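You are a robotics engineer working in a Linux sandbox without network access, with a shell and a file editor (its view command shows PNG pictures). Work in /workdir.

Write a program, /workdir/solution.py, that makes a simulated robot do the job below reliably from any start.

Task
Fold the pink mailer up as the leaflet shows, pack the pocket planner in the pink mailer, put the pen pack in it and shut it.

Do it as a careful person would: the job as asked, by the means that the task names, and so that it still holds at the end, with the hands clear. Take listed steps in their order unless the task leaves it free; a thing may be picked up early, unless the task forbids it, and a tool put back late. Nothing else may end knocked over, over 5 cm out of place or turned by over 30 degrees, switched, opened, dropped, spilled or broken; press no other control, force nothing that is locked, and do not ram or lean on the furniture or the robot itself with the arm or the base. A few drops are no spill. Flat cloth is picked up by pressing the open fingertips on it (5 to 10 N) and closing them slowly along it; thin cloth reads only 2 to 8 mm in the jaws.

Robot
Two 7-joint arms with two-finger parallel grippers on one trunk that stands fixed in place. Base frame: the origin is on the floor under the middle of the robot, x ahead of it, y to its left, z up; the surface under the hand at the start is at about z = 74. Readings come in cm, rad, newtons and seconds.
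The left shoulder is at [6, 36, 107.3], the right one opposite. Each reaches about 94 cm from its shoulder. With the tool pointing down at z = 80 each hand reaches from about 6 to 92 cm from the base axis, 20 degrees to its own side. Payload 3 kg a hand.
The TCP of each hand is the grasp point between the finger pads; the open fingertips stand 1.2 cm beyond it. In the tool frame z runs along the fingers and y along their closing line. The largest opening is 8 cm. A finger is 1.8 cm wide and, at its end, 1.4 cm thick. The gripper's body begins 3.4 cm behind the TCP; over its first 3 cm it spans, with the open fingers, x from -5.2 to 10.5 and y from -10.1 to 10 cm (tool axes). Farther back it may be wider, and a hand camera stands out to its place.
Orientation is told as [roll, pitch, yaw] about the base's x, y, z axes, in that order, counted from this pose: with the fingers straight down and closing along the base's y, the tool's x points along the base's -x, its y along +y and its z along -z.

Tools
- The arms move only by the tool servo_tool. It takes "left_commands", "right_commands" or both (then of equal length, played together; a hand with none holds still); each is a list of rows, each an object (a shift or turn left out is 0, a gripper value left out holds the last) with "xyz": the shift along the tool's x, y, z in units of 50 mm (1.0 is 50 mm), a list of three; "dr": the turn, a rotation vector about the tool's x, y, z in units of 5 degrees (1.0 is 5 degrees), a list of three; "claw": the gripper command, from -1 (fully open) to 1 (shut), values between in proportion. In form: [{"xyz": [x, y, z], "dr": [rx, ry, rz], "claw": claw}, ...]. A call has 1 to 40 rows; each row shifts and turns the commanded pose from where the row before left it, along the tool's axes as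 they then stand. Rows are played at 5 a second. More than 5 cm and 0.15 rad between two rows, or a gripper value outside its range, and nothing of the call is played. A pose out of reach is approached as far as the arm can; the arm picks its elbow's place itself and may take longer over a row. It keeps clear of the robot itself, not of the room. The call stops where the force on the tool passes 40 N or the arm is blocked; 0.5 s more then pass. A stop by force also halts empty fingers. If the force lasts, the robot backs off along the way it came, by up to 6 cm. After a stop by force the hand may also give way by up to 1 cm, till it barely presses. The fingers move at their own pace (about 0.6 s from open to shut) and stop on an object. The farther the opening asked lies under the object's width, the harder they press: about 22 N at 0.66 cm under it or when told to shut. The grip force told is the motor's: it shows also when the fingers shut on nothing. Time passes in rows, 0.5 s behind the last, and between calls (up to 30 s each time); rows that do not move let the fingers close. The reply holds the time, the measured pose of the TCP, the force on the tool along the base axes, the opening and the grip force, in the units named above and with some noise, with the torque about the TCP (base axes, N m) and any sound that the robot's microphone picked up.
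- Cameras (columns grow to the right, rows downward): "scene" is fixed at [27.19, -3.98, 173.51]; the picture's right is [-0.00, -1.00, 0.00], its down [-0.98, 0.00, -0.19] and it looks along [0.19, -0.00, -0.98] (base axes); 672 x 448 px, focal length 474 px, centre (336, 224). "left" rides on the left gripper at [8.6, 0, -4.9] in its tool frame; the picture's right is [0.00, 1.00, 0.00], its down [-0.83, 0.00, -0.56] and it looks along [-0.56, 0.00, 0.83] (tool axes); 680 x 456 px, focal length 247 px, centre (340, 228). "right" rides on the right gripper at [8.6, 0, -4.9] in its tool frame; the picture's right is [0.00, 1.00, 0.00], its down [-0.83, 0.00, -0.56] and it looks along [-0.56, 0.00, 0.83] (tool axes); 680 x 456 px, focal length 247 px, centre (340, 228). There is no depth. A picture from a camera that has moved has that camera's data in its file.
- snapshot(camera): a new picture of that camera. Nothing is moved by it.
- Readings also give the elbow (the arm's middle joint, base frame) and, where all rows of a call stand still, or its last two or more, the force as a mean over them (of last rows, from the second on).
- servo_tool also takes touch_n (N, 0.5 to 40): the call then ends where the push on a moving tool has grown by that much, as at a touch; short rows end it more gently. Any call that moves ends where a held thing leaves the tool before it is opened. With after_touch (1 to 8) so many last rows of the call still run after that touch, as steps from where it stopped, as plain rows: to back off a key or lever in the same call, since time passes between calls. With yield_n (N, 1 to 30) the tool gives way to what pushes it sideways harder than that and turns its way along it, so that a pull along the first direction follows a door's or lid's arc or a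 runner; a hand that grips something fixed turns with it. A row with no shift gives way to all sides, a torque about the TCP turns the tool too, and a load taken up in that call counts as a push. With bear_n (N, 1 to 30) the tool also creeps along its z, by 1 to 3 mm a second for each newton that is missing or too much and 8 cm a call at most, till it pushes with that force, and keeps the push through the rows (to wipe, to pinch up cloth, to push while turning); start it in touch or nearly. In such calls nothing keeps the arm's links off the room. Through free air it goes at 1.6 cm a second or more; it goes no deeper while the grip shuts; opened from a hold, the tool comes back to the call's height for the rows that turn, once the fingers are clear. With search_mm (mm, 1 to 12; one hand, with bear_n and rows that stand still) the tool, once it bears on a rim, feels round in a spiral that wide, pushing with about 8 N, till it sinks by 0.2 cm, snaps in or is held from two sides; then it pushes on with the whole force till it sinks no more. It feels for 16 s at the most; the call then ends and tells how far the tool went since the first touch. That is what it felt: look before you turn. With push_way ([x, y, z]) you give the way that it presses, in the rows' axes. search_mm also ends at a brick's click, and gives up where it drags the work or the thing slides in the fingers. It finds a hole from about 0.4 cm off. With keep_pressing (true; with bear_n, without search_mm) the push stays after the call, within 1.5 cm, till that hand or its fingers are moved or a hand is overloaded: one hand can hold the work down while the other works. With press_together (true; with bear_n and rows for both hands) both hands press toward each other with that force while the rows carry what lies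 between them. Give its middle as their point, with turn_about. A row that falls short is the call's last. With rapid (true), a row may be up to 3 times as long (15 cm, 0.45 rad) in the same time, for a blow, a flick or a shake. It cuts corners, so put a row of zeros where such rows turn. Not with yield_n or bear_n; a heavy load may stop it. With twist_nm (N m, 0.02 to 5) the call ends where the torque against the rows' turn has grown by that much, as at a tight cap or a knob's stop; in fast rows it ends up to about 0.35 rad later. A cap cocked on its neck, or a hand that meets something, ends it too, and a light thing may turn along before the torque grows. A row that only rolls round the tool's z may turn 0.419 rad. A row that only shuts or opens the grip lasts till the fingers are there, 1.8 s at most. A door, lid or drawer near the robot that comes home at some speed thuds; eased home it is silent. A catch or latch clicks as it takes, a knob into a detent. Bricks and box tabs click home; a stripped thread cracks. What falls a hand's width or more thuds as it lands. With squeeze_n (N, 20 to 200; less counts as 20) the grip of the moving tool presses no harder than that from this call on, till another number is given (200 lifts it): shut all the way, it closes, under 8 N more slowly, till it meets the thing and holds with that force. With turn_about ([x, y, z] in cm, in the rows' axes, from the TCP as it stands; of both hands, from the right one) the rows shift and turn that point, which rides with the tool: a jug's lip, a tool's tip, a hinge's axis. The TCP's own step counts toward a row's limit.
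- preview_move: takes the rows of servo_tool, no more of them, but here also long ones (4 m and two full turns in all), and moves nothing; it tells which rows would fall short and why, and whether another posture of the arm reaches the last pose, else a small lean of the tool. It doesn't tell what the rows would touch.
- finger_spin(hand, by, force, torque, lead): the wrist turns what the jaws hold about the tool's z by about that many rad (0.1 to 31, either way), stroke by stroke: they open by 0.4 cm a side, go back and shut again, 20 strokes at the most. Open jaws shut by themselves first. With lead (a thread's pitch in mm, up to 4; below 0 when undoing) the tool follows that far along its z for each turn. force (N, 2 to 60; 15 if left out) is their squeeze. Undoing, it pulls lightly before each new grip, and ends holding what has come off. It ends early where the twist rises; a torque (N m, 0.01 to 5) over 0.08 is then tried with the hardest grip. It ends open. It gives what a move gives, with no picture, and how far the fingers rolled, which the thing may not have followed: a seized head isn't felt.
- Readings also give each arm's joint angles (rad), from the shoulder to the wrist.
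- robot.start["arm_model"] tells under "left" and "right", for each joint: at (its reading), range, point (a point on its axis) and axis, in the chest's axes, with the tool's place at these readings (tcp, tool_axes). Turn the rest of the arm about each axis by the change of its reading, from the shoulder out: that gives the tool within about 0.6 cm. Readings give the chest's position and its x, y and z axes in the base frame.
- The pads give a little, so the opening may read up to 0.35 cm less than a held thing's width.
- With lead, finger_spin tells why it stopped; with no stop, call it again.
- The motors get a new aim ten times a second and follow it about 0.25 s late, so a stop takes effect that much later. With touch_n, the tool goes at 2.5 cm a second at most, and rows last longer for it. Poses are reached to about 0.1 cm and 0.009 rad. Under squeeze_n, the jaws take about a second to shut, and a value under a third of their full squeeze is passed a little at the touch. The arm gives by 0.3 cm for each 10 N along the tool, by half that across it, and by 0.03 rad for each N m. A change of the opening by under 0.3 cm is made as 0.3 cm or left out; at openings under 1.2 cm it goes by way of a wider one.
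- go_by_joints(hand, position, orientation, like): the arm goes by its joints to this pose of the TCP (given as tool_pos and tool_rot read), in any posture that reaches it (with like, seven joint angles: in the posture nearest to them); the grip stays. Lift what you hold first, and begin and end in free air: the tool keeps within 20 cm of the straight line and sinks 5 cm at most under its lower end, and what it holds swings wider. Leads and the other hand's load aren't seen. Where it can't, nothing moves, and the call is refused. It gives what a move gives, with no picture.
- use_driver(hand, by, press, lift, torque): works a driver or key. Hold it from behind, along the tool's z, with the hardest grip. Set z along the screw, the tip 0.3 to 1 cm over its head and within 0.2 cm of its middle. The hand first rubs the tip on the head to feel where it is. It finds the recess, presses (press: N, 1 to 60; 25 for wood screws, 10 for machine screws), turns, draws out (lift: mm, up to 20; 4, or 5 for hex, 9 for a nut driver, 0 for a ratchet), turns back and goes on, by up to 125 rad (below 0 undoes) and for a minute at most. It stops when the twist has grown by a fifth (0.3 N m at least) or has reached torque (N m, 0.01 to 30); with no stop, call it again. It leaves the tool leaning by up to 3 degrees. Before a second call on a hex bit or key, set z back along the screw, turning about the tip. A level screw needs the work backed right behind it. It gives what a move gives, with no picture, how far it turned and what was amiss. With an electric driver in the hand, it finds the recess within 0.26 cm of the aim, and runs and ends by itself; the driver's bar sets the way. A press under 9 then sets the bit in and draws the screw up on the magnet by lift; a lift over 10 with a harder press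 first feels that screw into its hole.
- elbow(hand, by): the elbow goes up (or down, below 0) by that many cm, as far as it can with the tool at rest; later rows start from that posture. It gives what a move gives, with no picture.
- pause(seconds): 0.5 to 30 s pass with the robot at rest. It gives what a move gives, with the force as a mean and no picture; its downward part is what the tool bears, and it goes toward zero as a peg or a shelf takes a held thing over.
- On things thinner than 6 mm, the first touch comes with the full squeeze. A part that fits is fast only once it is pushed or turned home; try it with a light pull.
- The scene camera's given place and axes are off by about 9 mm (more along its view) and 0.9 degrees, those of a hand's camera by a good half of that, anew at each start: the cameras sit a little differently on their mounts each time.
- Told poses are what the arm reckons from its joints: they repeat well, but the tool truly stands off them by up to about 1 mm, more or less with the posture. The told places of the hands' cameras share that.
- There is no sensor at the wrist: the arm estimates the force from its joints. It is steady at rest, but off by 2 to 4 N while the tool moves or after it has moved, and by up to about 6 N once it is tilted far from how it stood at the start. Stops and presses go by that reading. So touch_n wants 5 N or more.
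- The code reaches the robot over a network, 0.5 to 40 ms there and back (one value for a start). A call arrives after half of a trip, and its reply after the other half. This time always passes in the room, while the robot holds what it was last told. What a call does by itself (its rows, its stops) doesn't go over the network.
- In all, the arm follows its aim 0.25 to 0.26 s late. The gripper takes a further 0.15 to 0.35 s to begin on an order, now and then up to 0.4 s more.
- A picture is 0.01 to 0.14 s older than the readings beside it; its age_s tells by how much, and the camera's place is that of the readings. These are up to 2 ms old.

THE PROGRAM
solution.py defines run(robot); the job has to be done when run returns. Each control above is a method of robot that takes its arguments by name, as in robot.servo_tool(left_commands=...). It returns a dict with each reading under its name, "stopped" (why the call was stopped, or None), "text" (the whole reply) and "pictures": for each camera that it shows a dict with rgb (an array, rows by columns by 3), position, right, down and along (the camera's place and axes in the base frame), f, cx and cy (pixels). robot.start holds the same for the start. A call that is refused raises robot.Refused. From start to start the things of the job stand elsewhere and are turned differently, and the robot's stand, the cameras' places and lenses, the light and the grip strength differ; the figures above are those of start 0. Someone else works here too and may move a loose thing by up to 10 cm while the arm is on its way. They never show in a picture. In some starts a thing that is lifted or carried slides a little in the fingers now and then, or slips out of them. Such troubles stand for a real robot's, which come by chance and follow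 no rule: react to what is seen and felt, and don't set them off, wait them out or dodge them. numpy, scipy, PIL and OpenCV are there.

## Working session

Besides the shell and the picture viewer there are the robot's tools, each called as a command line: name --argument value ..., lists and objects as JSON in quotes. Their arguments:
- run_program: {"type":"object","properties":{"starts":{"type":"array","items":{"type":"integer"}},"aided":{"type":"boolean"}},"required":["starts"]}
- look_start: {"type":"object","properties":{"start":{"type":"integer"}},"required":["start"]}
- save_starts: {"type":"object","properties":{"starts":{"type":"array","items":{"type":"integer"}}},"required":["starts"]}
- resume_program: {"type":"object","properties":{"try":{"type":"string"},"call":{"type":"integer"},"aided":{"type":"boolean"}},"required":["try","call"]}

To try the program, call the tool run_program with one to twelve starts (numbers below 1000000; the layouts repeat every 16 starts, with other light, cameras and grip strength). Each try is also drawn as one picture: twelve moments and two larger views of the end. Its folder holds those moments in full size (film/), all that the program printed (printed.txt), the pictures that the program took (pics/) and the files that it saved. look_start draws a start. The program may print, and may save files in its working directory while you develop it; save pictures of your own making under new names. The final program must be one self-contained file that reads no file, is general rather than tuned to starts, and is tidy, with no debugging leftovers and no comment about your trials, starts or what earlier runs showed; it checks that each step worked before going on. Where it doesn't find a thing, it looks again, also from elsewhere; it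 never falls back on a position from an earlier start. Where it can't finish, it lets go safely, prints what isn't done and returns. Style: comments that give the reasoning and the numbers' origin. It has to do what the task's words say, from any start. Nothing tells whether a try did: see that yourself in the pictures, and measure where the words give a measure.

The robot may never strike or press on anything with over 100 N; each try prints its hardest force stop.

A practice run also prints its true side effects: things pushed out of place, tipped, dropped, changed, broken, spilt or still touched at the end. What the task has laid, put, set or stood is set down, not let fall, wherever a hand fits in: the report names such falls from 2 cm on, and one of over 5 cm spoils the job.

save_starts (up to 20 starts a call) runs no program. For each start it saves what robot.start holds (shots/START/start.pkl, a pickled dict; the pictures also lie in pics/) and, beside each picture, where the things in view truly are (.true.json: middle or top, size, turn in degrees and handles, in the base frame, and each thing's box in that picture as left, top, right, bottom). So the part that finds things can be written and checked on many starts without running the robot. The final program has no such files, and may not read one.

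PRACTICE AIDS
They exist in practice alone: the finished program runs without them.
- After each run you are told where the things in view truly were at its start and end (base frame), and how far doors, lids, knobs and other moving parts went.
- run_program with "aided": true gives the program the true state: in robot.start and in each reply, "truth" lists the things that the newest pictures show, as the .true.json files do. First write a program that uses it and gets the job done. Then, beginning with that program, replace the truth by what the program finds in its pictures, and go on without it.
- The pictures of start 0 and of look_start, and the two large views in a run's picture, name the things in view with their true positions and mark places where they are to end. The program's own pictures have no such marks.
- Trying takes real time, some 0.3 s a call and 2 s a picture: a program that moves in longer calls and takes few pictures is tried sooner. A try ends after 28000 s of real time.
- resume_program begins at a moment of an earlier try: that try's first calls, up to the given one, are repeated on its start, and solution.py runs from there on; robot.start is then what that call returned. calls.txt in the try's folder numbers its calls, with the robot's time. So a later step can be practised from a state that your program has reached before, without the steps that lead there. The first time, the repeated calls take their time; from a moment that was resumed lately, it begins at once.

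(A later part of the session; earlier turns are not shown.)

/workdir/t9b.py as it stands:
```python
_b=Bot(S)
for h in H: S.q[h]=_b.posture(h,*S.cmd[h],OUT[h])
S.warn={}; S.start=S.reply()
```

```bash
cd /workdir && cat st4.py && cat e32.py && cat e31.py && cat last.sh
```

```text
def item_frame(b, name):
    t = b.T[name]; return Frame(t["centre"], Rz(t['yaw']))
def pick(b, I, width, s, lean):
    """grip s from the middle, camera outboard"""
    R = ori(180, lean); tip = V(-s, 0, -.1 + .5 * sd(lean))
    I = min((I, I.sub(turn=180)), key=lambda K: abs(twist('right', *K(tip, R)[:2]) - 0))
    b.travel({'right': [I(tip + V(0, 0, 14), R, min(8, width + 2.2))]})
    b.go({'right': [I(tip + V(0, 0, 2), R), I(tip, R)]}, step=2)
    b.go({'right': [I(tip, R, 0)]}, hold=4, say='gripped')
    b.go({'right': [I(tip + V(0, 0, 2), R), I(tip + V(0, 0, 16), R)]}, step=2.5, say='lifted')
    def held(F, c, Ri, gap=None): return F(V(*c) + Ri @ tip, Ri @ R, gap)
    return held
def pack(b, F, I, width, s, c, pitch, roll):
    held = pick(b, I, width, s, pitch); Ri = Ry(pitch) @ Rx(roll); c = V(*c); up = V(0, 0, 1)
    b.travel({'right': [held(F, c + 13 * up + V(-2, 0, 0), Ri), held(F, c + 6 * up, Ri)]}, out=True)
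    b.go({'right': [held(F, c + 2 * up, Ri), held(F, c, Ri)]}, step=.8, say='in')
    b.go({'right': [held(F, c, Ri, width + .7)]}, hold=4, say='open', ok=True)
    b.go({'right': [held(F, c + 3 * up, Ri), held(F, c + 14 * up + V(-2, 0, 0), Ri)]}, step=2, say='out')
def lean_out(b, h, G):
    b.go({h: [grip(G, 1.3)]}, hold=2, ok=True)
    b.go({h: [grip(G.sub((-.2, 0, 0)), 1.3, lean=35, z=4.1)]})
    b.go({h: [grip(G.sub((-.2, 0, 0)), 0, lean=35, z=4.1)]}, hold=3, say='regrip')
def let_go(b, h, G):
    p, R = b.cmd[h]
    b.go({h: [(p, R, 2.5)]}, hold=1, ok=True)
    b.go({h: [(p - 6 * R[:, 2], R, None), (G.pt((20, -7, 16)), R, None)]}, say='let go')
def on_lid(L, r, off=0): return V(0, 5.4 - r * sd(L) + off * cd(L), 6.05 + r * cd(L) + off * sd(L))
def on_tuck(L, T, d, off=0): return on_lid(L, 10.48) + d * V(0, -sd(L + T), cd(L + T)) + off * V(0, cd(L + T), sd(L + T))
def pin(b, h, G, force=24):
    def at(up, out=0): return G((8.95 + out, 0, 6.1 + up), ori(0, 44), 6.2)
    b.travel({h: [at(7, 8), at(.8)]}, out=True)
    rest = b.force(h)[2]; z = -.3
    for i in range(3):
        b.go({h: [at(z)]}, step=.3, hold=3, say='pinned')
        short = force - (b.force(h)[2] - rest)
        if short < 4: break
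        z -= min(short, 18) / 32
def unpin(b, h, G):
    b.go({h: [G((9.2, 0, 7.2), ori(0, 44)), G((18, 0, 14), ori(0, 44))]}, step=2.5)
def start_wings(b, F, top=110, rest=60):
    G = {'left': F, 'right': F.mirror(-1)}
    def at(h, W, gap=None, out=0):
        R = Rz(-W) @ ori(0, 45)
        return G[h](V(7.67 + 3.4 * cd(W), 5.4 - 3.4 * sd(W), 12.3) - out * R[:, 2], R, gap)
    b.travel({h: [at(h, 0, 4, 10), at(h, 0, 4)] for h in H}, out=True)
    b.go({h: [at(h, 0, 0)] for h in H}, hold=3, say='wings held')
    for h in H:
        b.go({h: [at(h, W) for W in span(0, top, 7)]}, say='wing', ok=True)
        b.pause(3)
        b.go({h: [at(h, W) for W in span(top, 45 if h == 'left' else rest, 7)]}, ok=True)
    b.go({'left': [at('left', W) for W in span(45, rest, 7)]}, ok=True)
    b.go({h: [at(h, rest, 2.5)] for h in H}, hold=2, ok=True)
    b.go({h: [at(h, rest, 2.5, 6), at(h, 30, 2.5, 12)] for h in H}, say='wings free')
def crease_wings(b, F, top=148):
    G = {'left': F, 'right': F.mirror(-1)}
    def both(path): return {h: [G[h]((x + .38, y - gap / 2, z), ori(0, 65), gap) for x, y, z, gap in path] for h in H}
    def push(W):
        d = np.interp(W, [80, 100, 120], [3.8, 3.2, 3.8])
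        y = 5.4 - d * sd(W) + .145 * cd(W) + np.interp(W, [70, 100], [1.4, 0])
        back = y + 4.2 if W <= 100 else np.interp(W, [100, 115], [6.4, 5.55])
        return 7.67 + d * cd(W) + .145 * sd(W), back, 11.5, back - y
    x, y, z, gap = push(40)
    b.travel(both([(x + 8, y, z + 4, gap), (x, y, z, gap)]), out=True)
    b.go(both([push(W) for W in span(45, 100, 7)]), say='100', ok=True)
    b.go(both([push(W) for W in span(103, 120, 3)]), say='120', ok=True)
    b.go(both([push(W) for W in span(123, top, 3)]), hold=2, say='top', ok=True)
    b.pause(4); b.say()
    b.go(both([push(W) for W in span(top - 4, 70, 4)]), ok=True)
    b.go(both([(x + 8, y, z + 4, None)]) if 0 else both([(x + 8, y, z + 4, gap)]), say='wings back')
def fold_tuck(b, h, G, L1=-90, T1=118):
    def at(L, T, gap=None, out=0): return G(on_tuck(L, T, 2.2 + out) + V(1.5, 0, 0), Rx(L + T) @ ori(0), gap)
    b.travel({h: [at(0, 0, 4, 8), at(0, 0, 4)]}, out=True)
    b.go({h: [at(0, 0, 0)]}, hold=3, say='tuck held')
    b.go({h: [at(*q) for q in blend([(0, 0), (-45, 50)], 5)]}, say='tuck', ok=True)
    b.go({h: [at(*q) for q in blend([(-45, 50), (L1, T1)], 5)]}, say='tuck', ok=True)
    b.pause(3)
    b.go({h: [at(*q) for q in blend([(L1, T1), (-52, 68)], 5)]}, ok=True)
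    b.go({h: [at(-52, 68, 3)]}, hold=2, ok=True)
    b.go({h: [at(-52, 68, 3, 9)]}, say='tuck free')
def raise_lid(b, h, G, top=35):
    def at(L, up=0): return G(on_lid(L, 10.48) + V(3, .15, up - np.interp(L, [-50, 0], [1.2, 2.2])) + V(0, 2.2 * max(0, np.tan(np.radians(L))), 0), ori(-90, -12 * (L < -20)), 0, -FRONT)
    b.travel({h: [at(-68, 12), at(-68)]}, out=True)
    b.go({h: [at(L) for L in span(-60, top, 7.5)]}, say='lid up')
    b.go({h: [at(L) for L in span(top, 0, 10)] + [at(0, 7)]}, say='lid free')
def shut(b, h, G, Tin=112):
    def fork(L, T, up=0, open_=0):
        back, front = on_lid(L, 6.8, .145), on_tuck(L, T, 3.3, .145); d = back - front; tilt = np.degrees(np.arctan2(d[2], d[1]))
        return G((back + front) / 2 + V(1, 0, up) - open_ / 2 * d / np.linalg.norm(d), Rx(tilt) @ ori(0), np.linalg.norm(d) + open_)
    def lid(L, r=6.8, gap=8, up=0, tilt=0): return G(on_lid(L, r, .145) + V(1, 0, up), Rx(tilt) @ ori(0), gap, V(0, -gap / 2, 0) * 1)
    b.travel({h: [lid(-8, 8, 8, 8), lid(-8, 8, 8)]}, out=True)
    b.go({h: [lid(L, np.interp(L, [0, 30], [8, 6.8]), tilt=np.interp(L, [20, 50], [0, 5])) for L in span(0, 45, 7.5)]}, say='45')
    b.go({h: [fork(L, T) for L, T in blend([(45, 75), (47, 90), (54, Tin)], 4)]}, hold=3, say='squeezed', ok=True)
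    b.go({h: [fork(L, Tin - .5 * max(0, L - 62)) for L in span(56, 68, 2)]}, say='entered', ok=True)
    b.go({h: [lid(68, gap=7.5, tilt=12)]}, hold=3, say='let tuck', ok=True)
    b.go({h: [lid(L, gap=7.5, tilt=np.interp(L, [68, 80], [12, 0])) for L in span(71, 92, 3)]}, hold=2, say='down', ok=True)
    b.pause(5); b.say()
    b.go({h: [lid(90, gap=7.5, up=u) for u in (1, 2, 12)]}, say='off')
def main(b):
    F = b.F = Frame((55, 15, 74), Rz(97)); b.yaw = 97
    b.travel({'right': [F((-26, 0, 18), ori(-90))]})
    F = carry(b, 'left', F, (55, 5), 90); G = F.mirror(-1)
    let_go(b, 'left', F)
    start_wings(b, F); b.snap('left'); F = b.frame(); print(F.o, b.yaw)
    crease_wings(b, F); b.snap('left'); F = b.frame(); print(F.o, b.yaw); G = F.mirror(-1)
    pin(b, 'left', F)
    fold_tuck(b, 'right', G); b.snap('right'); b.say()
SITE0=((55,10),90); A0={'lid':-50}
def HANDS(F): return {'left':grip(F.mirror(-1),.27),'right':F((-3,10.5,23.7),ori(-90),0)}
def main(b):
    F = b.F = Frame((55, 10, 74), Rz(90)); b.yaw = 90; G = F.mirror(-1)
    lean_out(b, 'left', G)
    for n, q in (('pocket planner', (5.6, 3.8, (0, .45, 3.05), 17, 8)), ('pen pack', (4.2, 3.3, (.3, .8, 3.6), 0, 13.5))):
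        b.travel({'right': [(V(58, -26, 100), ori(-90, 25), 8)]}); b.snap('right')
        pack(b, F, item_frame(b, n), *q); b.snap('right')
        for n in ('pocket planner', 'pen pack'):
            if n in b.T: print(n, F.local(b.T[n]['centre']), b.T[n]['yaw'] - b.yaw, b.T[n]['tilt'])
    fold_tuck(b, 'right', G); b.snap('left'); b.say()
#!/bin/bash
cd /workdir; d=$(ls -d runs/* | sort -V | tail -1); echo $d; cat $d/printed.txt
```

```bash
cd /workdir && cat st1.py st2.py st3.py e17.py e25.py
```

```text
def press(b, h, F, p, az, lean, gap, force=20, lean_az=None, high=8):
    R = ori(az, lean, lean_az); p = V(p[0], p[1], BOARD + .9 * abs(sd(lean)))
    b.go({h: [F(p + V(0, 0, high), R, gap), F(p + V(0, 0, .8), R)]})
    b.go({h: [F(p - V(0, 0, force / 25), R)]}, step=.4)
def release(b, h, up=8):
    p, R = b.cmd[h]
    b.go({h: [(p + V(0, 0, 1.5), R, None), (p + V(0, 0, up), R, None)]}, step=2)
def lift_edge(b, h, E, r, lean=12, bite=.4, top=55, say=None):
    """E: origin on the hinge, the panel reaches out along -y to r. Ends with the panel at 50 degrees on the finger."""
    g = 6.5; w = g / 2 + .7
    A = V(-.9, -w, 0); B = V(-.9, w, 0)
    def P(x, a, rr): return V(x, -rr * cd(a), rr * sd(a))
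    def Q(lean, roll, yaw): return Rz(yaw) @ Ry(-roll) @ ori(-90, lean)
    def finger(pt): 
        p, R = b.pose(h); return E.local(p + R @ (pt + V(0, 0, TIP)))
    R = Q(-lean, -4, 6); rr = r - bite; out = P(w, 0, r + .6)
    b.go({h: [E(out + V(0, 0, 3), R, g, A), E(out + V(0, 0, .5), R, g, A)]})
    b.go({h: [E(out + V(0, 0, -.1), R, g, A), E(P(w, 0, rr) + V(0, 0, -.05), R, g, A)]}, step=.25, say=say)
    b.go({h: [E(P(w, 8 * t, rr), Q(-lean, -4 + 5 * t, 6), g, A) for t in (.25, .5, .75, 1)]}, say=say)
    at = finger(A); sag = V(0, 0, rr * sd(8) - at[2])
    edge = np.hypot(at[1], at[2]) - .18
    if say is not None: print(' edge %.2f' % (edge - r), end='')
    a1 = np.degrees(.95 / r); roll = 4
    rr = edge - bite + .1
    b.go({h: [E(P(w, a1, rr) + sag, Q(-lean, roll, y), g, A) for y in (6, 3, 1, -1)]}, say=say)
    way = []
    for a in span(a1, top, 2.5):
        u = np.interp(a, [30, 50], [1, 0])
        way.append(E(P(-w, a, rr - .15 + np.interp(a, [25, 45], [0, bite - .1])) + sag * u, Q(np.interp(a, [20, 55], [-lean, 40]), roll * u, np.interp(a, [a1, a1 + 6], [-2, -6]) * u), g, B - V(0, 0, .55)))
    b.go({h: way}, turn=.09, say=say)
def wall_way(E, a0, a1, r=4.8):
    way = []
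    for a in span(a0, a1, 5):
        way.append(E(V(0, -r * cd(a) - .15 * sd(a), .15 + r * sd(a) - .15 * cd(a)), ori(-90, 40), None, FRONT))
    return way
def cage(b, F, yaw0, site, turn, end=None, z=.12, step=.7):
    """One stroke. site: where the pivot is turned; returns the turn made"""
    pivot = V(0, 4.5, 0); best = None
    for s in (1, -1):
        P = [V(-s * 14.6, -7.2, 0), V(s * 8.85, 22.7, 0)]
        for L, R in (P, P[::-1]):
            psi = wrap(yaw0 + np.degrees(np.arctan2(*(L - R)[1::-1])) - 90)
            if not -68 <= psi <= 45: continue
            t = np.clip(psi + turn, -68, 45) - psi
            score = abs(t) - .05 * abs(psi + t + 10)
            if best is None or score > best[0]: best = (score, t, L, R)
    _, t, L, R = best
    def at(p, a): G = Frame((p[0], p[1], 74), Rz(yaw0 + a)); return G.sub(-pivot)
    az = {h: min((0, 180), key=lambda a: max(abs(twist(h, *G(q, ori(a))[:2])) for G in (F, at(site, t / 2), at(site, t)))) for h, q in (('left', L), ('right', R))}
    def both(Gs, z, out=0): return {h: [G(q + out * np.sign(q) + V(0, 0, z), ori(az[h]), 0) for G in Gs] for h, q in (('left', L), ('right', R))}
    b.travel(both([F], 12)); b.go(both([F], .8)); b.go(both([F], z), step=.4, say='down')
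    b.go(both([at(site, 0)], z), step=step, ok=True, say='slid')
    Gs = [at(site, a) for a in span(0, t, 5)]
    if end is not None and abs(t - turn) < 1: Gs.append(at(end, t))
    b.go(both(Gs, z), step=step, ok=True, say='turned')
    b.go(both(Gs[-1:], .4, 1), step=.5); b.go(both(Gs[-1:], 12, 1))
    return t
def front_wall(b, F):
    E = F.sub((0, -5.4, 0))
    b.travel({'left': [F((0, -20, 15), ori(-90))], 'right': [F((0, 10, 15), ori(90))]})
    press(b, 'right', F, (0, 2.5), 90, 22, 6, 25)
    b.snap('left')
    for i in range(4):
        lift_edge(b, 'left', E, 5.75); b.say('lift')
        if b.ang()['F'] > 30: break
        b.go({'left': [E((0, -7, 6), ori(-90))]})
    b.go({'left': wall_way(E, 60, 125)}, say='over')
    b.pause(3)
    b.go({'left': wall_way(E, 120, 65) + [E((0, -6, 9), ori(-90, 20))]}, say='front')
    release(b, 'right')
def swing(G, B, A, short=0, gap=None, out=0):
    K = Frame(G.pt((0, 5.4, .145)), G.M @ Rx(-B)).sub((0, short - 5.4, -.145))
    return grip(K, gap, out, A, 13, 2.5)
def back_wall(b, F, A0=75):
    G = F.mirror(-1)
    b.travel({'right': [F((3, 25, 15), ori(90))], 'left': [swing(G, 0, A0, 0, 4, 8)]})
    b.go({'left': [swing(G, 0, A0, 0, 4)]})
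    b.go({'left': [swing(G, 0, A0, 0, 0)]}, hold=3, say='pinch')
    press(b, 'right', F, (1, 20.7), 90, 25, 6, 22)
    K = [(0, A0, 0), (10, 75, .3), (25, 70, .35), (45, 45, .3), (65, 10, .25), (95, -20, .25)]
    b.go({'left': [swing(G, *q) for q in blend(K, 5)]}, say='95')
    b.go({'right': [F((1, 21.5, 3), ori(90, 25)), F((1, 45, 14), ori(90, 20))]}, say='free')
    b.go({'left': [swing(G, *q) for q in blend([(95, -20, .25), (115, -10, .3), (137, -5, .35)], 5)]}, say='137')
    b.pause(8)
    b.go({'left': [swing(G, *q) for q in blend([(137, -5, .35), (100, 0, .1), (80, 15, 0), (40, 55, 0), (0, 90, 0)], 5)]}, say='back')
def carry(b, h, F, to, yaw):
    p, R = b.cmd[h]; K = Frame((*to, 74), Rz(yaw)); yaw0 = azimuth(F.M[:, 0]); turn = wrap(yaw - yaw0); way = []
    for t in span(0, 1, .2):
        N = Frame(F.o + (K.o - F.o) * t, Rz(yaw0 + turn * t))
        way.append((N.pt(F.local(p) + V(0, 0, .4)), N.M @ F.M.T @ R, None))
    b.go({h: way + [(K.pt(F.local(p)), way[-1][1], None)]}, step=2.5)
    b.F = K; b.yaw = yaw; b.say('carried')
    return K
def handover(b, to, G):
    """hand 'to' takes the front wall on the -x side of G; the other lets go"""
    other = H[to == 'left']
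    b.travel({to: [grip(G, 2.5, 16)]}, out=True)
    b.go({to: [grip(G, 2.5)]})
    b.go({to: [grip(G, 0)]}, hold=2)
    p, R = b.cmd[other]
    b.go({other: [(p, R, 2.5)]}, hold=1)
    b.go({other: [(p - 6 * R[:, 2], R, None), (G.pt((18, -5, 16)), R, None)]}, say='handed')
def grip(G, gap=None, out=0, wall=90, lean=25, z=3.25):
    """holder on the front wall, on the -x side of G"""
    W = Frame(G.pt((-5, -5.4, .145)), G.M @ Rx(90 - wall)); R = ori(180, lean)
    return W(V(0, 0, z) - out * R[:, 2], R, gap)
INNER = V(0, 4.7, 0)
def ear_way(G, s, y0, a0, a1, lean=0, r=3.7, z=2.6, up=0):
    """s = -1: front ear, +1: back ear"""
    way = []
    for e in span(a0, a1, 7.5):
        u, n = V(cd(e), -s * sd(e), 0), V(-sd(e), -s * cd(e), 0)
        way.append(G(V(8.48, y0, z + up) + r * u - (.145 + .7 * abs(sd(e)) + .9 * abs(cd(e))) * n, ori(-90, lean), 8, INNER))
    return way
def front_ear(b, h, G, top=160):
    b.travel({h: ear_way(G, -1, -5.4, -15, -15, up=10) + ear_way(G, -1, -5.4, -15, -15)})
    b.go({h: ear_way(G, -1, -5.4, -15, top)}, say='fe')
    b.pause(4)
    b.go({h: ear_way(G, -1, -5.4, top, 65) + ear_way(G, -1, -5.4, 65, 65, up=7)}, say='fe back')
def back_ear(b, h, G, top=160):
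    def fork(e, out=0, side=0):
        R = ori(-.6 * e, np.interp(e, [25, 65], [35, 17])); u, n = V(cd(e), -sd(e), 0), V(-sd(e), -cd(e), 0)
        return G(V(8.48, 6.4, 3.2) + 3.6 * u + side * n - out * R[:, 2], R, 4)
    b.travel({h: [fork(0, 12)]}, out=True)
    b.go({h: [fork(0)]}, say='fork')
    b.go({h: [fork(e, 0, 1.85) for e in span(0, 85, 7)]}, say='be1')
    b.go({h: [fork(e, 0, 1.85) for e in span(80, 50, 7)] + [fork(45), fork(45, 7)]}, say='be1 back')
    b.go({h: ear_way(G, 1, 6.3, 25, 25, 20, 4, up=6)}, hold=2)
    b.go({h: ear_way(G, 1, 6.3, 25, 25, 20, 4) + ear_way(G, 1, 6.1, 30, top, 20)}, say='be2')
    b.pause(4)
    b.go({h: ear_way(G, 1, 6.1, top, 65, 20) + ear_way(G, 1, 6.1, 65, 65, 20, up=7)}, say='be back')
def chain(O, phi, r):
    """point r along the inner wall's outer face"""
    d = lambda a: V(cd(a), 0, sd(a))
    return V(8.82, 0, .145) + 5.9 * d(O) + .67 * d(O + phi / 2) + r * d(O + phi) + .145 * d(O + phi - 90)
def side_wall(b, ho, h, G, far=14.7):
    def rolled(a): return Frame(G.pt((-far, 0, 0)), G.M @ Ry(-a)).sub((far, 0, 0))
    def finger(K, p, lean, gap, edge): return K(p, ori(-90 + .5 * max(lean - 10, 0), lean, 0), gap, V(0, gap / 2 + 1.4 * edge, 0))
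    roll = np.degrees(7 / (21.07 + far)); K = rolled(roll); e = G.local(K.pt((21.07, 0, 0)))
    b.travel({h: [finger(G, e + V(2.5, 0, 9), 35, 0, 1)]}, out=True)
    b.go({ho: [grip(K)], h: [finger(G, e + V(2.5, 0, 5), 35, 0, 1)]}, say='rolled')
    b.go({h: [finger(G, e + V(1.5, 0, -2.2), 35, 0, 1), finger(G, e + V(-.9, 0, -2.2), 35, 0, 1)]}, step=1, say='under')
    Q = blend([(roll, 5, 0), (roll / 2, 25, 8), (0, 50, 20), (0, 75, 35)], 5)
    b.go({ho: [grip(rolled(a)) for a, O, phi in Q], h: [finger(rolled(a), chain(O, phi, 4.4), np.interp(O, [40, 75], [35, 10]), 0, 1) for a, O, phi in Q]}, say='raised')
    b.go({h: [finger(G, chain(O, phi, 4.4), lean, gap, 1) for O, phi, lean, gap in blend([(75, 35, 10, 0), (90, 50, 0, 6), (90, 90, 0, 7)], 5)]}, say='level')
    if h == 'right': b.wing_out(h, touching=True)
    way = []
    for beta in span(0, 60, 7.5):
        p = chain(90, 90 + beta, np.interp(beta, [0, 30, 60], [3.4, 4.2, 3.7]))
        way.append(finger(G, p, 0, np.interp(beta, [0, 45, 60], [7, 10.3 - p[0], 9.8 - p[0]]) if beta > 0 else 7, 0))
    b.go({h: way[:5]}, step=.5, say='30'); b.go({h: way[5:]}, step=.5, say='60')
    latch(b, h, G)
def latch(b, h, G):
    def at(x, z, g=None, tw=0): return G((x, 0, z), ori(-90 + tw), g)
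    heard = 0
    def go(way, name, **kw):
        nonlocal heard
        b.go({h: way}, say=name, ok=True, **kw); heard += b.last['text'].count('click')
    def depth(): return G.local(b.tip(h))[2]
    go([at(7.9, 2.8, 3.6), at(7.9, 2.7, 3), at(7.9, 2.6, 2.3)], 'near', step=.3, hold=1)
    def bear_down(x, deep):
        go([at(x, 2.3, 2.3), at(x, .9)], 'press', step=.3, hold=10)
        for k in range(4):
            if depth() < deep: break
            go([at(x - .5, .85), at(x + .5, .85, None, 5), at(x - .5, .85), at(x + .5, .85, None, -5)] * 2 + [at(x, .9)], 'rock', step=.35, hold=8)
        go([at(x, 2.2)], 'unload', step=.4)
    for i in range(4):
        bear_down(7.9, 1.8)
        for x, gap in ((8.7, 1.0), (8.48, .5), (8.7, 1.0), (8.48, .5)):
            go([at(8.48, 2.2, 1.5), at(x, 2.6, gap)], 'pinch', step=.2, hold=3)
            go([at(x, 2.4, gap), at(x, .7 if gap > .9 else 1)] * 2, 'cycle', step=.5)
            if heard >= 2: break
        go([at(8.48, 2.3)], 'unload')
        if heard >= 2: break
    go([at(8.48, 2.3, 2.3)], 'open', hold=2)
    bear_down(8.48, 1.62)
    go([at(8.5, 9)], 'up')
    b.travel({h: [G((16, 0, 14), ori(-90))]})
def nudge(b, h, G, y=3):
    R = ori(0, 25)
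    b.travel({h: [G((15, 3, 18), R, 0), G((15, 16, 19), R), G((6, 16, 19), R)]})
    b.go({h: [G((6, y, 19), R)]}, step=1.5, say='nudged')
    b.go({h: [G((6, 12, 19), R)]}, step=.6, say='eased')
    b.go({h: [G((18, 12, 19), R)]})
def main(b):
    F = b.overview()
    for i in range(4):
        cage(b, F, b.yaw, (56, 18), wrap(178 - b.yaw), (54, 18)); F = b.overview(V(54,18,0)); print(F.o, b.yaw)
        if abs(wrap(b.yaw - 178)) < 6: break
    front_wall(b, F); F = b.frame()
    b.travel({'right':[F((0,25,15),ori(90))],'left':[F((0,-10,15),ori(0))]}); b.snap('left'); F = b.frame()
    back_wall(b, F)
    b.snap('left'); b.say('end')
def main(b):
    F = b.F = Frame((55, 15, 74), Rz(90)); b.yaw = 90
    F = carry(b, 'left', F, (55, 15), 97)
    for s, ho, h in ((1, 'right', 'left'), (-1, 'left', 'right')):
        G = F.mirror(s); handover(b, ho, G); back_ear(b, h, G); front_ear(b, h, G)
    for s, ho, h in ((1, 'right', 'left'), (-1, 'left', 'right')):
        G = F.mirror(s); handover(b, ho, G)
        if s == 1: nudge(b, h, G)
        side_wall(b, ho, h, G, 14.7 if s == 1 else 8.97)
    b.snap('right'); b.say('end')
```

```bash
cd /workdir && cat t9.py && cat mysim.py
```

```text
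import mysim,sys
for f in ('lib','st1','st2','st3','st4',sys.argv[1]): exec(open(f+'.py').read())
C0,Y0=globals().get('SITE0',((55,15),97)); F=Frame((*C0,74),Rz(Y0))
A={'front wall':90,'back wall':89}
for n in ('left','right'): A.update({n+' front ear':90,n+' back ear':90,n+' outer wall':90,n+' wall top':90,n+' inner wall':90})
IT={'pocket planner':((54.4,-24.8,74.86),(10,5.6,1.7),-108,.05),'pen pack':((63.6,-28.1,74.86),(11,4.2,1.7),-113,.03)}
if len(sys.argv)>2 and sys.argv[2]=='x': IT={'pocket planner':(F.pt((0,.4,1.16)),(10,5.6,1.7),Y0,.05),'pen pack':(F.pt((0,.6,2.88)),(11,4.2,1.7),Y0,.03)}
stiff=list(A); A.update(globals().get('A0',{}))
S=mysim.Sim(c=C0,yaw=Y0,ang=A,items=IT,latch=False,muf=float(__import__('os').environ.get('MU',1)),stiff=stiff,hands=globals().get('HANDS',lambda F:{'left':grip(F.mirror(-1),.27),'right':F((-16,0,14),ori(-90),3)})(F))
exec(open('t9b.py').read())
run(S)
pickle.dump(S.log,open('v/log.pkl','wb'))
if len(sys.argv)>3: S.sheet(eval(sys.argv[3]),views=eval(sys.argv[4]) if len(sys.argv)>4 else ((-40,25),))
"""Own rough stand-in (floating hands, hinged blank) for planning; calibrated from practice runs."""
import numpy as np, mujoco, cv2
from scipy.spatial.transform import Rotation as Rot
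from scipy.spatial import ConvexHull
import kin
R0 = np.diag([-1., 1., -1.]); T = .29
def mir(p): return [(-x, y) for x, y in p]
def sym(p): return p + mir(p)[::-1]
ear = lambda s: [(8.48, s*5.65), (13.02, s*5.65), (13.42, s*6.05), (13.42, s*9.37), (11.02, s*10.8), (8.48, s*10.97)]
PAN = {'floor': (None, (0, 0), None, sym([(8.82, -5.4), (8.82, 5.4)]), 0),
  'front wall': ('floor', (0, -5.4), (-1, 0), sym([(8.48, -5.4), (8.48, -11.15)]), 17),
  'back wall': ('floor', (0, 5.4), (1, 0), sym([(8.48, 5.4), (8.48, 11.3)]), 17),
  'lid': ('back wall', (0, 11.3), (1, 0), sym([(7.67, 11.3), (7.67, 21.78)]), 15.3),
  'tuck flap': ('lid', (0, 21.78), (1, 0), sym([(7.25, 21.78), (7.25, 24.9), (7, 26), (6.2, 26.8), (5.1, 27.08)]), 14.5)}
for s, n in ((1, 'right'), (-1, 'left')):
    m = (lambda p: p) if s > 0 else mir
    PAN[n + ' front ear'] = ('front wall', (s*8.48, -8.4), (0, -s), m(ear(-1)), 5.4)
    PAN[n + ' back ear'] = ('back wall', (s*8.48, 8.4), (0, -s), m(ear(1)), 5.4)
    PAN[n + ' outer wall'] = ('floor', (s*8.82, 0), (0, -s), m([(8.82, -5.49), (14.72, -5.49), (14.72, 5.49), (8.82, 5.49)]), 10.8)
    PAN[n + ' wall top'] = (n + ' outer wall', (s*14.72, 0), (0, -s), m([(14.72, -5.03), (15.39, -5.03), (15.39, 5.03), (14.72, 5.03)]), 10)
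    PAN[n + ' inner wall'] = (n + ' wall top', (s*15.39, 0), (0, -s), m([(15.39, -5.03), (21.07, -4.77), (21.07, 4.77), (15.39, 5.03)]), 10)
    PAN[n + ' lid wing'] = ('lid', (s*7.67, 16.4), (0, -s), m([(7.67, 11.6), (8.8, 11.87), (9.7, 12.41), (10.6, 13.32), (12.68, 15.95), (12.68, 19.4), (7.67, 21.13)]), 9.6)
def box(x0, x1, y0, y1, h0, h1): return [(x, y, 1.23 - h) for x in (x0, x1) for y in (y0, y1) for h in (h0, h1)]
def cyl(r, h0, h1): return [(r*np.cos(a), r*np.sin(a), 1.23 - h) for a in np.arange(12)*np.pi/6 for h in (h0, h1)]
cube = (np.array([(x, y, z) for x in (-1.4, 1.4) for y in (-1.4, 1.4) for z in (-1.4, 1.4)]) @ Rot.from_euler('y', -34, degrees=True).as_matrix().T + (9.4, 0, -6.1)).tolist()
HAND = {'body': box(-1.9, 1.9, -9.3, 9.3, 4.6, 4.7) + box(-2.1, 2.1, -10.2, 10.2, 5.6, 11) + box(-3.15, 3.15, -3, 3, 12.5, 13.8), 'box': box(-5.2, -2, -1.8, 1.8, 5.7, 9.4), 'cam': cube,
        'rod': box(8, 8.8, -.5, .5, 7.8, 8.6) + box(2.5, 3.3, -.5, .5, 10.8, 11.6), 'wrist': cyl(4.6, 13.8, 30)}
FING = {'tip': box(-.9, .9, 0, 1.4, 0, 1.9), 'mid': box(-.9, .9, .3, 1.4, 1.6, 1.9) + box(-1.05, 1.05, 1.2, 2.65, 3.15, 5)}
def s_(v): return ' '.join('%.6f' % x for x in np.ravel(v))
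class Refused(Exception): pass
class Sim:
    Refused = Refused
    def __init__(s, c=(54, 8), yaw=0, ang={}, mu=.35, muf=1., k=.2, items=None, latch=True, hands={}, stiff=()):
        s.mesh = {}; assets = []; s.k = k; s.latch = latch
        def geom(name, v, extra):
            v = np.array(v, float); s.mesh[name] = v
            assets.append(f'<mesh name="{name}" vertex="{s_(v/100)}"/>')
            return f'<geom name="{name}" type="mesh" mesh="{name}" {extra}/>'
        def body(n):
            par, pv, ax, poly, L = PAN[n]
            v = [(x - pv[0], y - pv[1], z) for x, y in poly for z in (-T/2, T/2)]
            if par is None: x = f'<body name="{n}" gravcomp=".9" pos="{c[0]/100} {c[1]/100} {.74 + T/200}" euler="0 0 {yaw}"><freejoint name="floor"/>'
            else:
                pp = PAN[par][1]; kk = k*L/17*(200 if n in stiff and 'wall' in n and n[:4] in('left','righ') else 20 if n in stiff else 1)
                lim = '-30 100' if 'top' in n or 'inner' in n else '-150 178'
                x = f'<body name="{n}" gravcomp=".9" pos="{(pv[0]-pp[0])/100} {(pv[1]-pp[1])/100} 0"><joint name="{n}" axis="{ax[0]} {ax[1]} 0" stiffness="{kk}" damping="{kk*.08}" armature="1e-4" range="{lim}"/>'
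            return x + geom(n, v, f'density="1700" friction="{mu}"') + ''.join(body(q) for q in PAN if PAN[q][0] == n) + '</body>'
        x = body('floor'); act = ''
        for h in ('left', 'right'):
            x += f'<body name="{h}" gravcomp="1"><inertial pos="0 0 0" mass="2" diaginertia=".02 .02 .02"/>' + ''.join(f'<joint name="{h}{i}" type="slide" axis="{s_(np.eye(3)[i])}" stiffness="{(4500,4500,2600)[i]}" damping="250"/>' for i in range(3))
            x += f'<joint name="{h}b" type="ball" stiffness="33" damping="2"/>' + ''.join(geom(f'{h}:{n}', v, 'friction=".5"') for n, v in HAND.items())
            for sg in (1, -1):
                x += f'<body name="{h}f{sg}" gravcomp="1"><inertial pos="0 0 0" mass=".1" diaginertia="1e-4 1e-4 1e-4"/><joint name="{h}f{sg}" type="slide" axis="0 {sg} 0" range="0 .04" damping="150" armature=".5"/>'
                x += ''.join(geom(f'{h}:{n}{sg}', np.array(v)*(1, sg, 1), f'friction="{muf} .01" condim="4"') for n, v in FING.items()) + '</body>'
                act += f'<position name="{h}f{sg}" joint="{h}f{sg}" kp="6600" forcerange="-22 22"/>'
            x += '</body>'
        s.items = items or {}
        for n, (p, sz, yw, ms) in s.items.items():
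            x += f'<body name="{n}" pos="{s_(np.array(p)/100)}" euler="0 0 {yw}"><freejoint name="{n}"/>' + geom(n, [(a*sz[0]/2, b*sz[1]/2, d*sz[2]/2) for a in (-1, 1) for b in (-1, 1) for d in (-1, 1)], f'mass="{ms}" friction="{mu}"') + '</body>'
        eq = ''.join(f'<joint joint1="{h}f1" joint2="{h}f-1" solref=".005 1"/>' for h in ('left', 'right'))
        eq += ''.join(f'<connect name="{n}" body1="{n} inner wall" body2="floor" anchor="{sg*.059} 0 0" active="false" solref=".01 1"/>' for sg, n in ((1, 'right'), (-1, 'left')))
        ex = ''.join(f'<exclude body1="{h}f1" body2="{h}f-1"/>' for h in ('left', 'right')) + ''.join(f'<exclude body1="{n} inner wall" body2="{n} outer wall"/>' for n in ('left', 'right'))
        ex += ''.join(f'<exclude body1="{a}" body2="{c_}"/>' for a in list(stiff) + ['floor'] for c_ in stiff if a != c_)
        xml = f'''<mujoco><option timestep=".002" integrator="implicitfast" cone="elliptic" impratio="10" noslip_iterations="3"><flag multiccd="enable"/></option><default><geom solref=".005 1" solimp=".97 .995 .001"/></default><asset>{"".join(assets)}</asset>
        <worldbody><geom name="table" type="plane" size="2 2 .1" pos="0 0 .74" friction="{mu}"/>{x}</worldbody><actuator>{act}</actuator><equality>{eq}</equality><contact>{ex}</contact></mujoco>'''
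        s.m = m = mujoco.MjModel.from_xml_string(xml); s.d = d = mujoco.MjData(m)
        for sg, n in ((1, 'right'), (-1, 'left')): m.eq_data[m.equality(n).id, 3:6] = (sg*.0815, 0, 0)
        s.J = [n for n in PAN if n != 'floor']; s.qa = np.array([m.joint(n).qposadr[0] for n in s.J]); s.soft = np.ones(len(s.J))
        for n, a in ang.items():
            a, r = a if isinstance(a, tuple) else (a, a)
            i = m.joint(n).qposadr[0]; d.qpos[i] = np.radians(a); m.qpos_spring[i] = np.radians(r)
        s.cmd = {'left': (np.array([55., 30, 105]), R0), 'right': (np.array([55., -25, 105]), R0)}; s.gap = {'left': 8., 'right': 8.}
        s.log = []; s.touch = {}; s.fmax = 0; s.arm = {h: kin.Arm(h) for h in s.cmd}; s.q = {h: s.arm[h].q0 for h in s.cmd}; s.warn = {}
        for h in s.cmd: s.place(h, *s.cmd[h], 8)
        for h, (p, R, g) in hands.items(): s.place(h, p, R, g); s.gap[h] = 0 if g < .5 else g; s.aim(h, p, R); s.q[h] = kin.reach(s.arm[h], h, p, R)
        s.run(20); s.start = s.reply()
    def place(s, h, p, R, gap):
        s.cmd[h] = (p, R); s.gap[h] = gap; s.aim(h, p, R); i = s.m.joint(h + '0').qposadr[0]
        s.d.qpos[i:i+7] = s.m.qpos_spring[i:i+7]; s.d.qpos[i+7:i+9] = gap/200; mujoco.mj_forward(s.m, s.d)
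    def aim(s, h, p, R):
        i = s.m.joint(h + '0').qposadr[0]; s.m.qpos_spring[i:i+3] = p/100; s.m.qpos_spring[i+3:i+7] = Rot.from_matrix(R).as_quat(scalar_first=True)
        for sg in (1, -1): s.d.actuator(f'{h}f{sg}').ctrl = (s.gap[h] - (.7 if s.gap[h] < .05 else 0))/200
    def run(s, n):
        m, d = s.m, s.d
        for _ in range(n):
            mujoco.mj_step(m, d, 10)
            q = np.degrees(d.qpos[s.qa]); r = np.degrees(m.qpos_spring[s.qa]); e = np.maximum(15, 8 + .43*abs(q))
            s.soft += np.where(abs(q - r) > .97*e*s.soft, (.82 - s.soft)*.02/5, 0); e *= s.soft
            m.qpos_spring[s.qa] = np.radians(np.clip(r, q - e, q + e))
            if s.latch:
                for sg, nm in ((1, 'right'), (-1, 'left')):
                    b = d.body(nm + ' inner wall'); f = d.body('floor')
                    p = f.xmat.reshape(3, 3).T @ (b.xpos + b.xmat.reshape(3, 3) @ (sg*.059, 0, 0) - f.xpos)*100
                    if abs(p[0] - sg*8.15) < .25 and abs(p[2]) < .3 and not d.eq_active[m.equality(nm).id]: d.eq_active[m.equality(nm).id] = 1; print('CLICK', nm)
            if round(d.time/.02) % 5 == 0:
                f6 = np.zeros(6)
                for i in range(d.ncon):
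                    g = sorted(m.geom(x).name for x in d.contact[i].geom)
                    if ':' in g[0] + g[1] and 'tip' not in g[0] + g[1] or (':' in g[0] and ':' in g[1]):
                        mujoco.mj_contactForce(m, d, i, f6); k = g[0] + '|' + g[1]; s.touch[k] = max(s.touch.get(k, 0), round(float(f6[0]), 1))
    def ghost(s):
        K = {}
        def worst(k, v): s.warn[k] = min(s.warn.get(k, 99), round(float(v), 1))
        for h in s.cmd:
            s.q[h], e = s.arm[h].ik(*s.cmd[h], s.q[h]); K[h] = s.arm[h].fk(s.q[h])
            if e > .003: worst(h + ' unreached', -e*30)
            m = np.minimum(s.q[h] - s.arm[h].lim[:, 0], s.arm[h].lim[:, 1] - s.q[h])
            if m.min() < .1: worst('%s j%d' % (h, m.argmin() + 1), m.min())
        a, hh, t = kin.clearance(K['left'], K['right'])
        if K['right'][2][3][1] < -41: worst('elbow', K['right'][2][3][1])
        P = []
        for n in ('lid', 'tuck flap', 'left lid wing', 'right lid wing'):
            v = s.mesh[n][::2]; v = np.vstack([np.linspace(a_, c_, 8) for a_, c_ in zip(v, np.roll(v, 1, 0))]); bd = s.d.body(n)
            P.append(v @ bd.xmat.reshape(3, 3).T + bd.xpos*100)
        for h in s.cmd:
            c_, r_ = kin.balls(K[h], 1 if h == 'right' else -1); c_, r_ = c_[5:], r_[5:]; dm = (kin.cdist(c_, np.vstack(P)) - r_[:, None]).min()
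            if dm < 2: worst(h + ' arm-lid', dm)
        if a < 2.5: worst('arms', a)
        if hh < 2: worst('hands', hh)
        if t < 2: worst('arm-table', t)
    def force(s, h):
        i = s.m.joint(h + '0').qposadr[0]; j = s.m.joint(h + '0').dofadr[0]
        return (s.d.qpos[i:i+3] - s.m.qpos_spring[i:i+3])*(4500, 4500, 2600) + 250*s.d.qvel[j:j+3]
    def pose(s, h): b = s.d.body(h); return b.xpos*100, b.xmat.reshape(3, 3).copy()
    def reply(s, stopped=None):
        d = s.d; r = {'stopped': stopped, 'text': '', 'time_s': d.time, 'pictures': {}}
        for h in s.cmd:
            p, R = s.pose(h)
            r.update({h + '_tool_pos': list(p), h + '_tool_rot': list(Rot.from_matrix(R @ R0).as_euler('xyz')), h + '_wrist_force': list(s.force(h)), h + '_mean force': list(s.force(h)), h + '_finger_gap': float(d.joint(h + 'f1').qpos[0] + d.joint(h + 'f-1').qpos[0])*100, h + '_joint angles': list(s.q[h]), h + '_elbow': list(s.arm[h].fk(s.q[h])[2][3]), h + '_grip_force': abs(float(d.actuator(h + 'f1').force[0]))})
        t = [{'name': 'pink mailer ' + n, 'now': float(np.degrees(d.qpos[a]))} for n, a in zip(s.J, s.qa)]
        for n in ['floor'] + list(s.items):
            p, R = s.pose(n); t.append({'name': 'pink mailer' if n == 'floor' else n, 'centre': list(p), 'yaw': float(np.degrees(np.arctan2(R[1, 0], R[0, 0]))), 'tilt': round(float(np.degrees(np.arccos(min(1, R[2, 2])))))})
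        r['truth'] = t
        if s.touch: r['text'] = 'touch ' + str(s.touch).replace(':', ' ').replace("'", ''); s.touch = {}
        if s.warn: r['text'] += ' WARN ' + str(s.warn).replace(':', '').replace("'", ''); s.warn = {}
        s.log.append(d.qpos.copy())
        return r
    def servo_tool(s, left_commands=None, right_commands=None, touch_n=None, **kw):
        C = {h: c for h, c in (('left', left_commands), ('right', right_commands)) if c}; f0 = {h: s.force(h) for h in C}
        for i in range(len(next(iter(C.values())))):
            st = {h: s.cmd[h] for h in C}
            n = 10 if touch_n is None else max(10, int(max(np.linalg.norm(C[h][i].get('xyz', [0]))*5 for h in C)/2.5*50))
            for j in range(1, n + 1):
                for h in C:
                    row = C[h][i]; p, R = st[h]
                    if 'claw' in row: s.gap[h] = (1 - row['claw'])*4
                    s.cmd[h] = (p + R @ np.array(row.get('xyz', [0, 0, 0]))*5*j/n, R @ Rot.from_rotvec(np.radians(row.get('dr', [0, 0, 0]))*5*j/n).as_matrix()); s.aim(h, *s.cmd[h])
                s.run(1)
                for h in s.cmd:
                    f = np.linalg.norm(s.force(h))
                    if f > 40 or (touch_n and h in C and np.linalg.norm(s.force(h) - f0[h]) > touch_n):
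                        for g in (C if f <= 40 else [h]): s.cmd[g] = s.pose(g); s.aim(g, *s.cmd[g])
                        s.run(25); return s.reply('%s force in row %d (%s)' % ('limit' if f > 40 else 'touch', i + 1, h))
            s.ghost()
        s.run(25); return s.reply()
    def pause(s, seconds): s.run(int(seconds*50)); return s.reply()
    def snapshot(s, camera): return {'pictures': {camera: {}}, 'truth': s.reply()['truth']}
    def save(s): return dict(q=s.d.qpos.copy(), r=s.m.qpos_spring.copy(), eq=s.d.eq_active.copy(), cmd=dict(s.cmd), gap=dict(s.gap), soft=s.soft.copy(), jq=dict(s.q))
    def load(s, z):
        s.d.qpos[:] = z['q']; s.m.qpos_spring[:] = z['r']; s.d.eq_active[:] = z['eq']; s.cmd = dict(z['cmd']); s.gap = dict(z['gap']); s.soft = z['soft'].copy(); s.q = dict(z['jq'])
        for h in s.cmd: s.aim(h, *s.cmd[h])
        s.run(5); s.start = s.reply()
    def draw(s, q=None, az=-60, el=25, sc=9, size=(400, 300), look=(0, 2, 8), frame=None):
        d = mujoco.MjData(s.m); d.qpos[:] = s.d.qpos if q is None else q; mujoco.mj_kinematics(s.m, d)
        f = d.body('floor'); F = f.xmat.reshape(3, 3); Y = Rot.from_euler('z', np.arctan2(F[1, 0], F[0, 0])).as_matrix(); o = f.xpos*100*(1, 1, 0) + (0, 0, 74) + Y @ look
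        a, e = np.radians([az, el]); w = Y @ (np.cos(a)*np.cos(e), np.sin(a)*np.cos(e), np.sin(e)); u = Y @ (-np.sin(a), np.cos(a), 0); M = np.array([u, -np.cross(w, u), w])
        im = np.full((size[1], size[0], 3), 235, np.uint8); zb = np.full(size[::-1], -1e9); X, Yy = np.meshgrid(np.arange(size[0]), np.arange(size[1]))
        for n, v in s.mesh.items():
            b = d.body(s.m.geom(n).bodyid[0]); P = (v @ b.xmat.reshape(3, 3).T + b.xpos*100 - o) @ M.T*sc + (size[0]/2, size[1]/2, 0)
            col = np.array((230, 170, 120) if n.startswith('left:') else (130, 210, 130) if n.startswith('right:') else (60, 200, 220) if n in s.items else (170 + 5*(len(n) % 7), 120 + 9*(len(n) % 7), 245))*(.55 if 'tip' in n else 1)
            hull = ConvexHull(P)
            for tri, eq in zip(hull.simplices, hull.equations):
                if eq[2] < .02: continue
                mk = np.zeros(zb.shape, np.uint8); cv2.fillConvexPoly(mk, np.round(P[tri, :2]*8).astype(np.int32), 1, shift=3); ii = np.nonzero(mk)
                z = np.clip(-(eq[0]*X[ii] + eq[1]*Yy[ii] + eq[3])/eq[2], P[tri, 2].min(), P[tri, 2].max()); k = z > zb[ii]; ii = (ii[0][k], ii[1][k]); zb[ii] = z[k]
                im[ii] = col*(.5 + .5*abs(eq[:3] @ (.4, -.5, .77)))
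        ed = (abs(np.diff(zb, axis=0, prepend=zb[:1])) > 8) | (abs(np.diff(zb, axis=1, prepend=zb[:, :1])) > 8); im[ed] = im[ed]//2
        return im
    def sheet(s, idx, name='v/a.png', views=((-60, 25),), cols=4, **kw):
        ims = [cv2.putText(s.draw(s.log[i], az, el, **kw), str(i), (5, 15), 0, .5, (0, 0, 0)) for i in idx for az, el in views]
        ims += [ims[0]*0]*(-len(ims) % cols)
        cv2.imwrite(name, np.vstack([np.hstack(ims[i:i+cols]) for i in range(0, len(ims), cols)]))
Sim.elbow=kin._elbow
def _gbj(s, hand, position, orientation, like):
    A = s.arm[hand]; p, R = np.array(position), Rot.from_euler('xyz', orientation).as_matrix() @ R0
    q1, e = A.ik(p, R, np.array(like)); q0 = s.q[hand].copy()
    if e > .003: s.warn['gbj unreached'] = round(e*30, 1)
    n = int(max(abs(q1 - q0))/.02) + 5
    for t in np.linspace(0, 1, n):
        s.q[hand] = q0 + (q1 - q0)*t; s.cmd[hand] = A.fk(s.q[hand])[:2]; s.aim(hand, *s.cmd[hand]); s.run(2)
        if int(t*n) % 5 == 0: s.ghost()
    s.cmd[hand] = (p, R); s.aim(hand, p, R); s.run(15)
    return s.reply()
Sim.go_by_joints=_gbj
Sim.elbow=kin._elbow2
```

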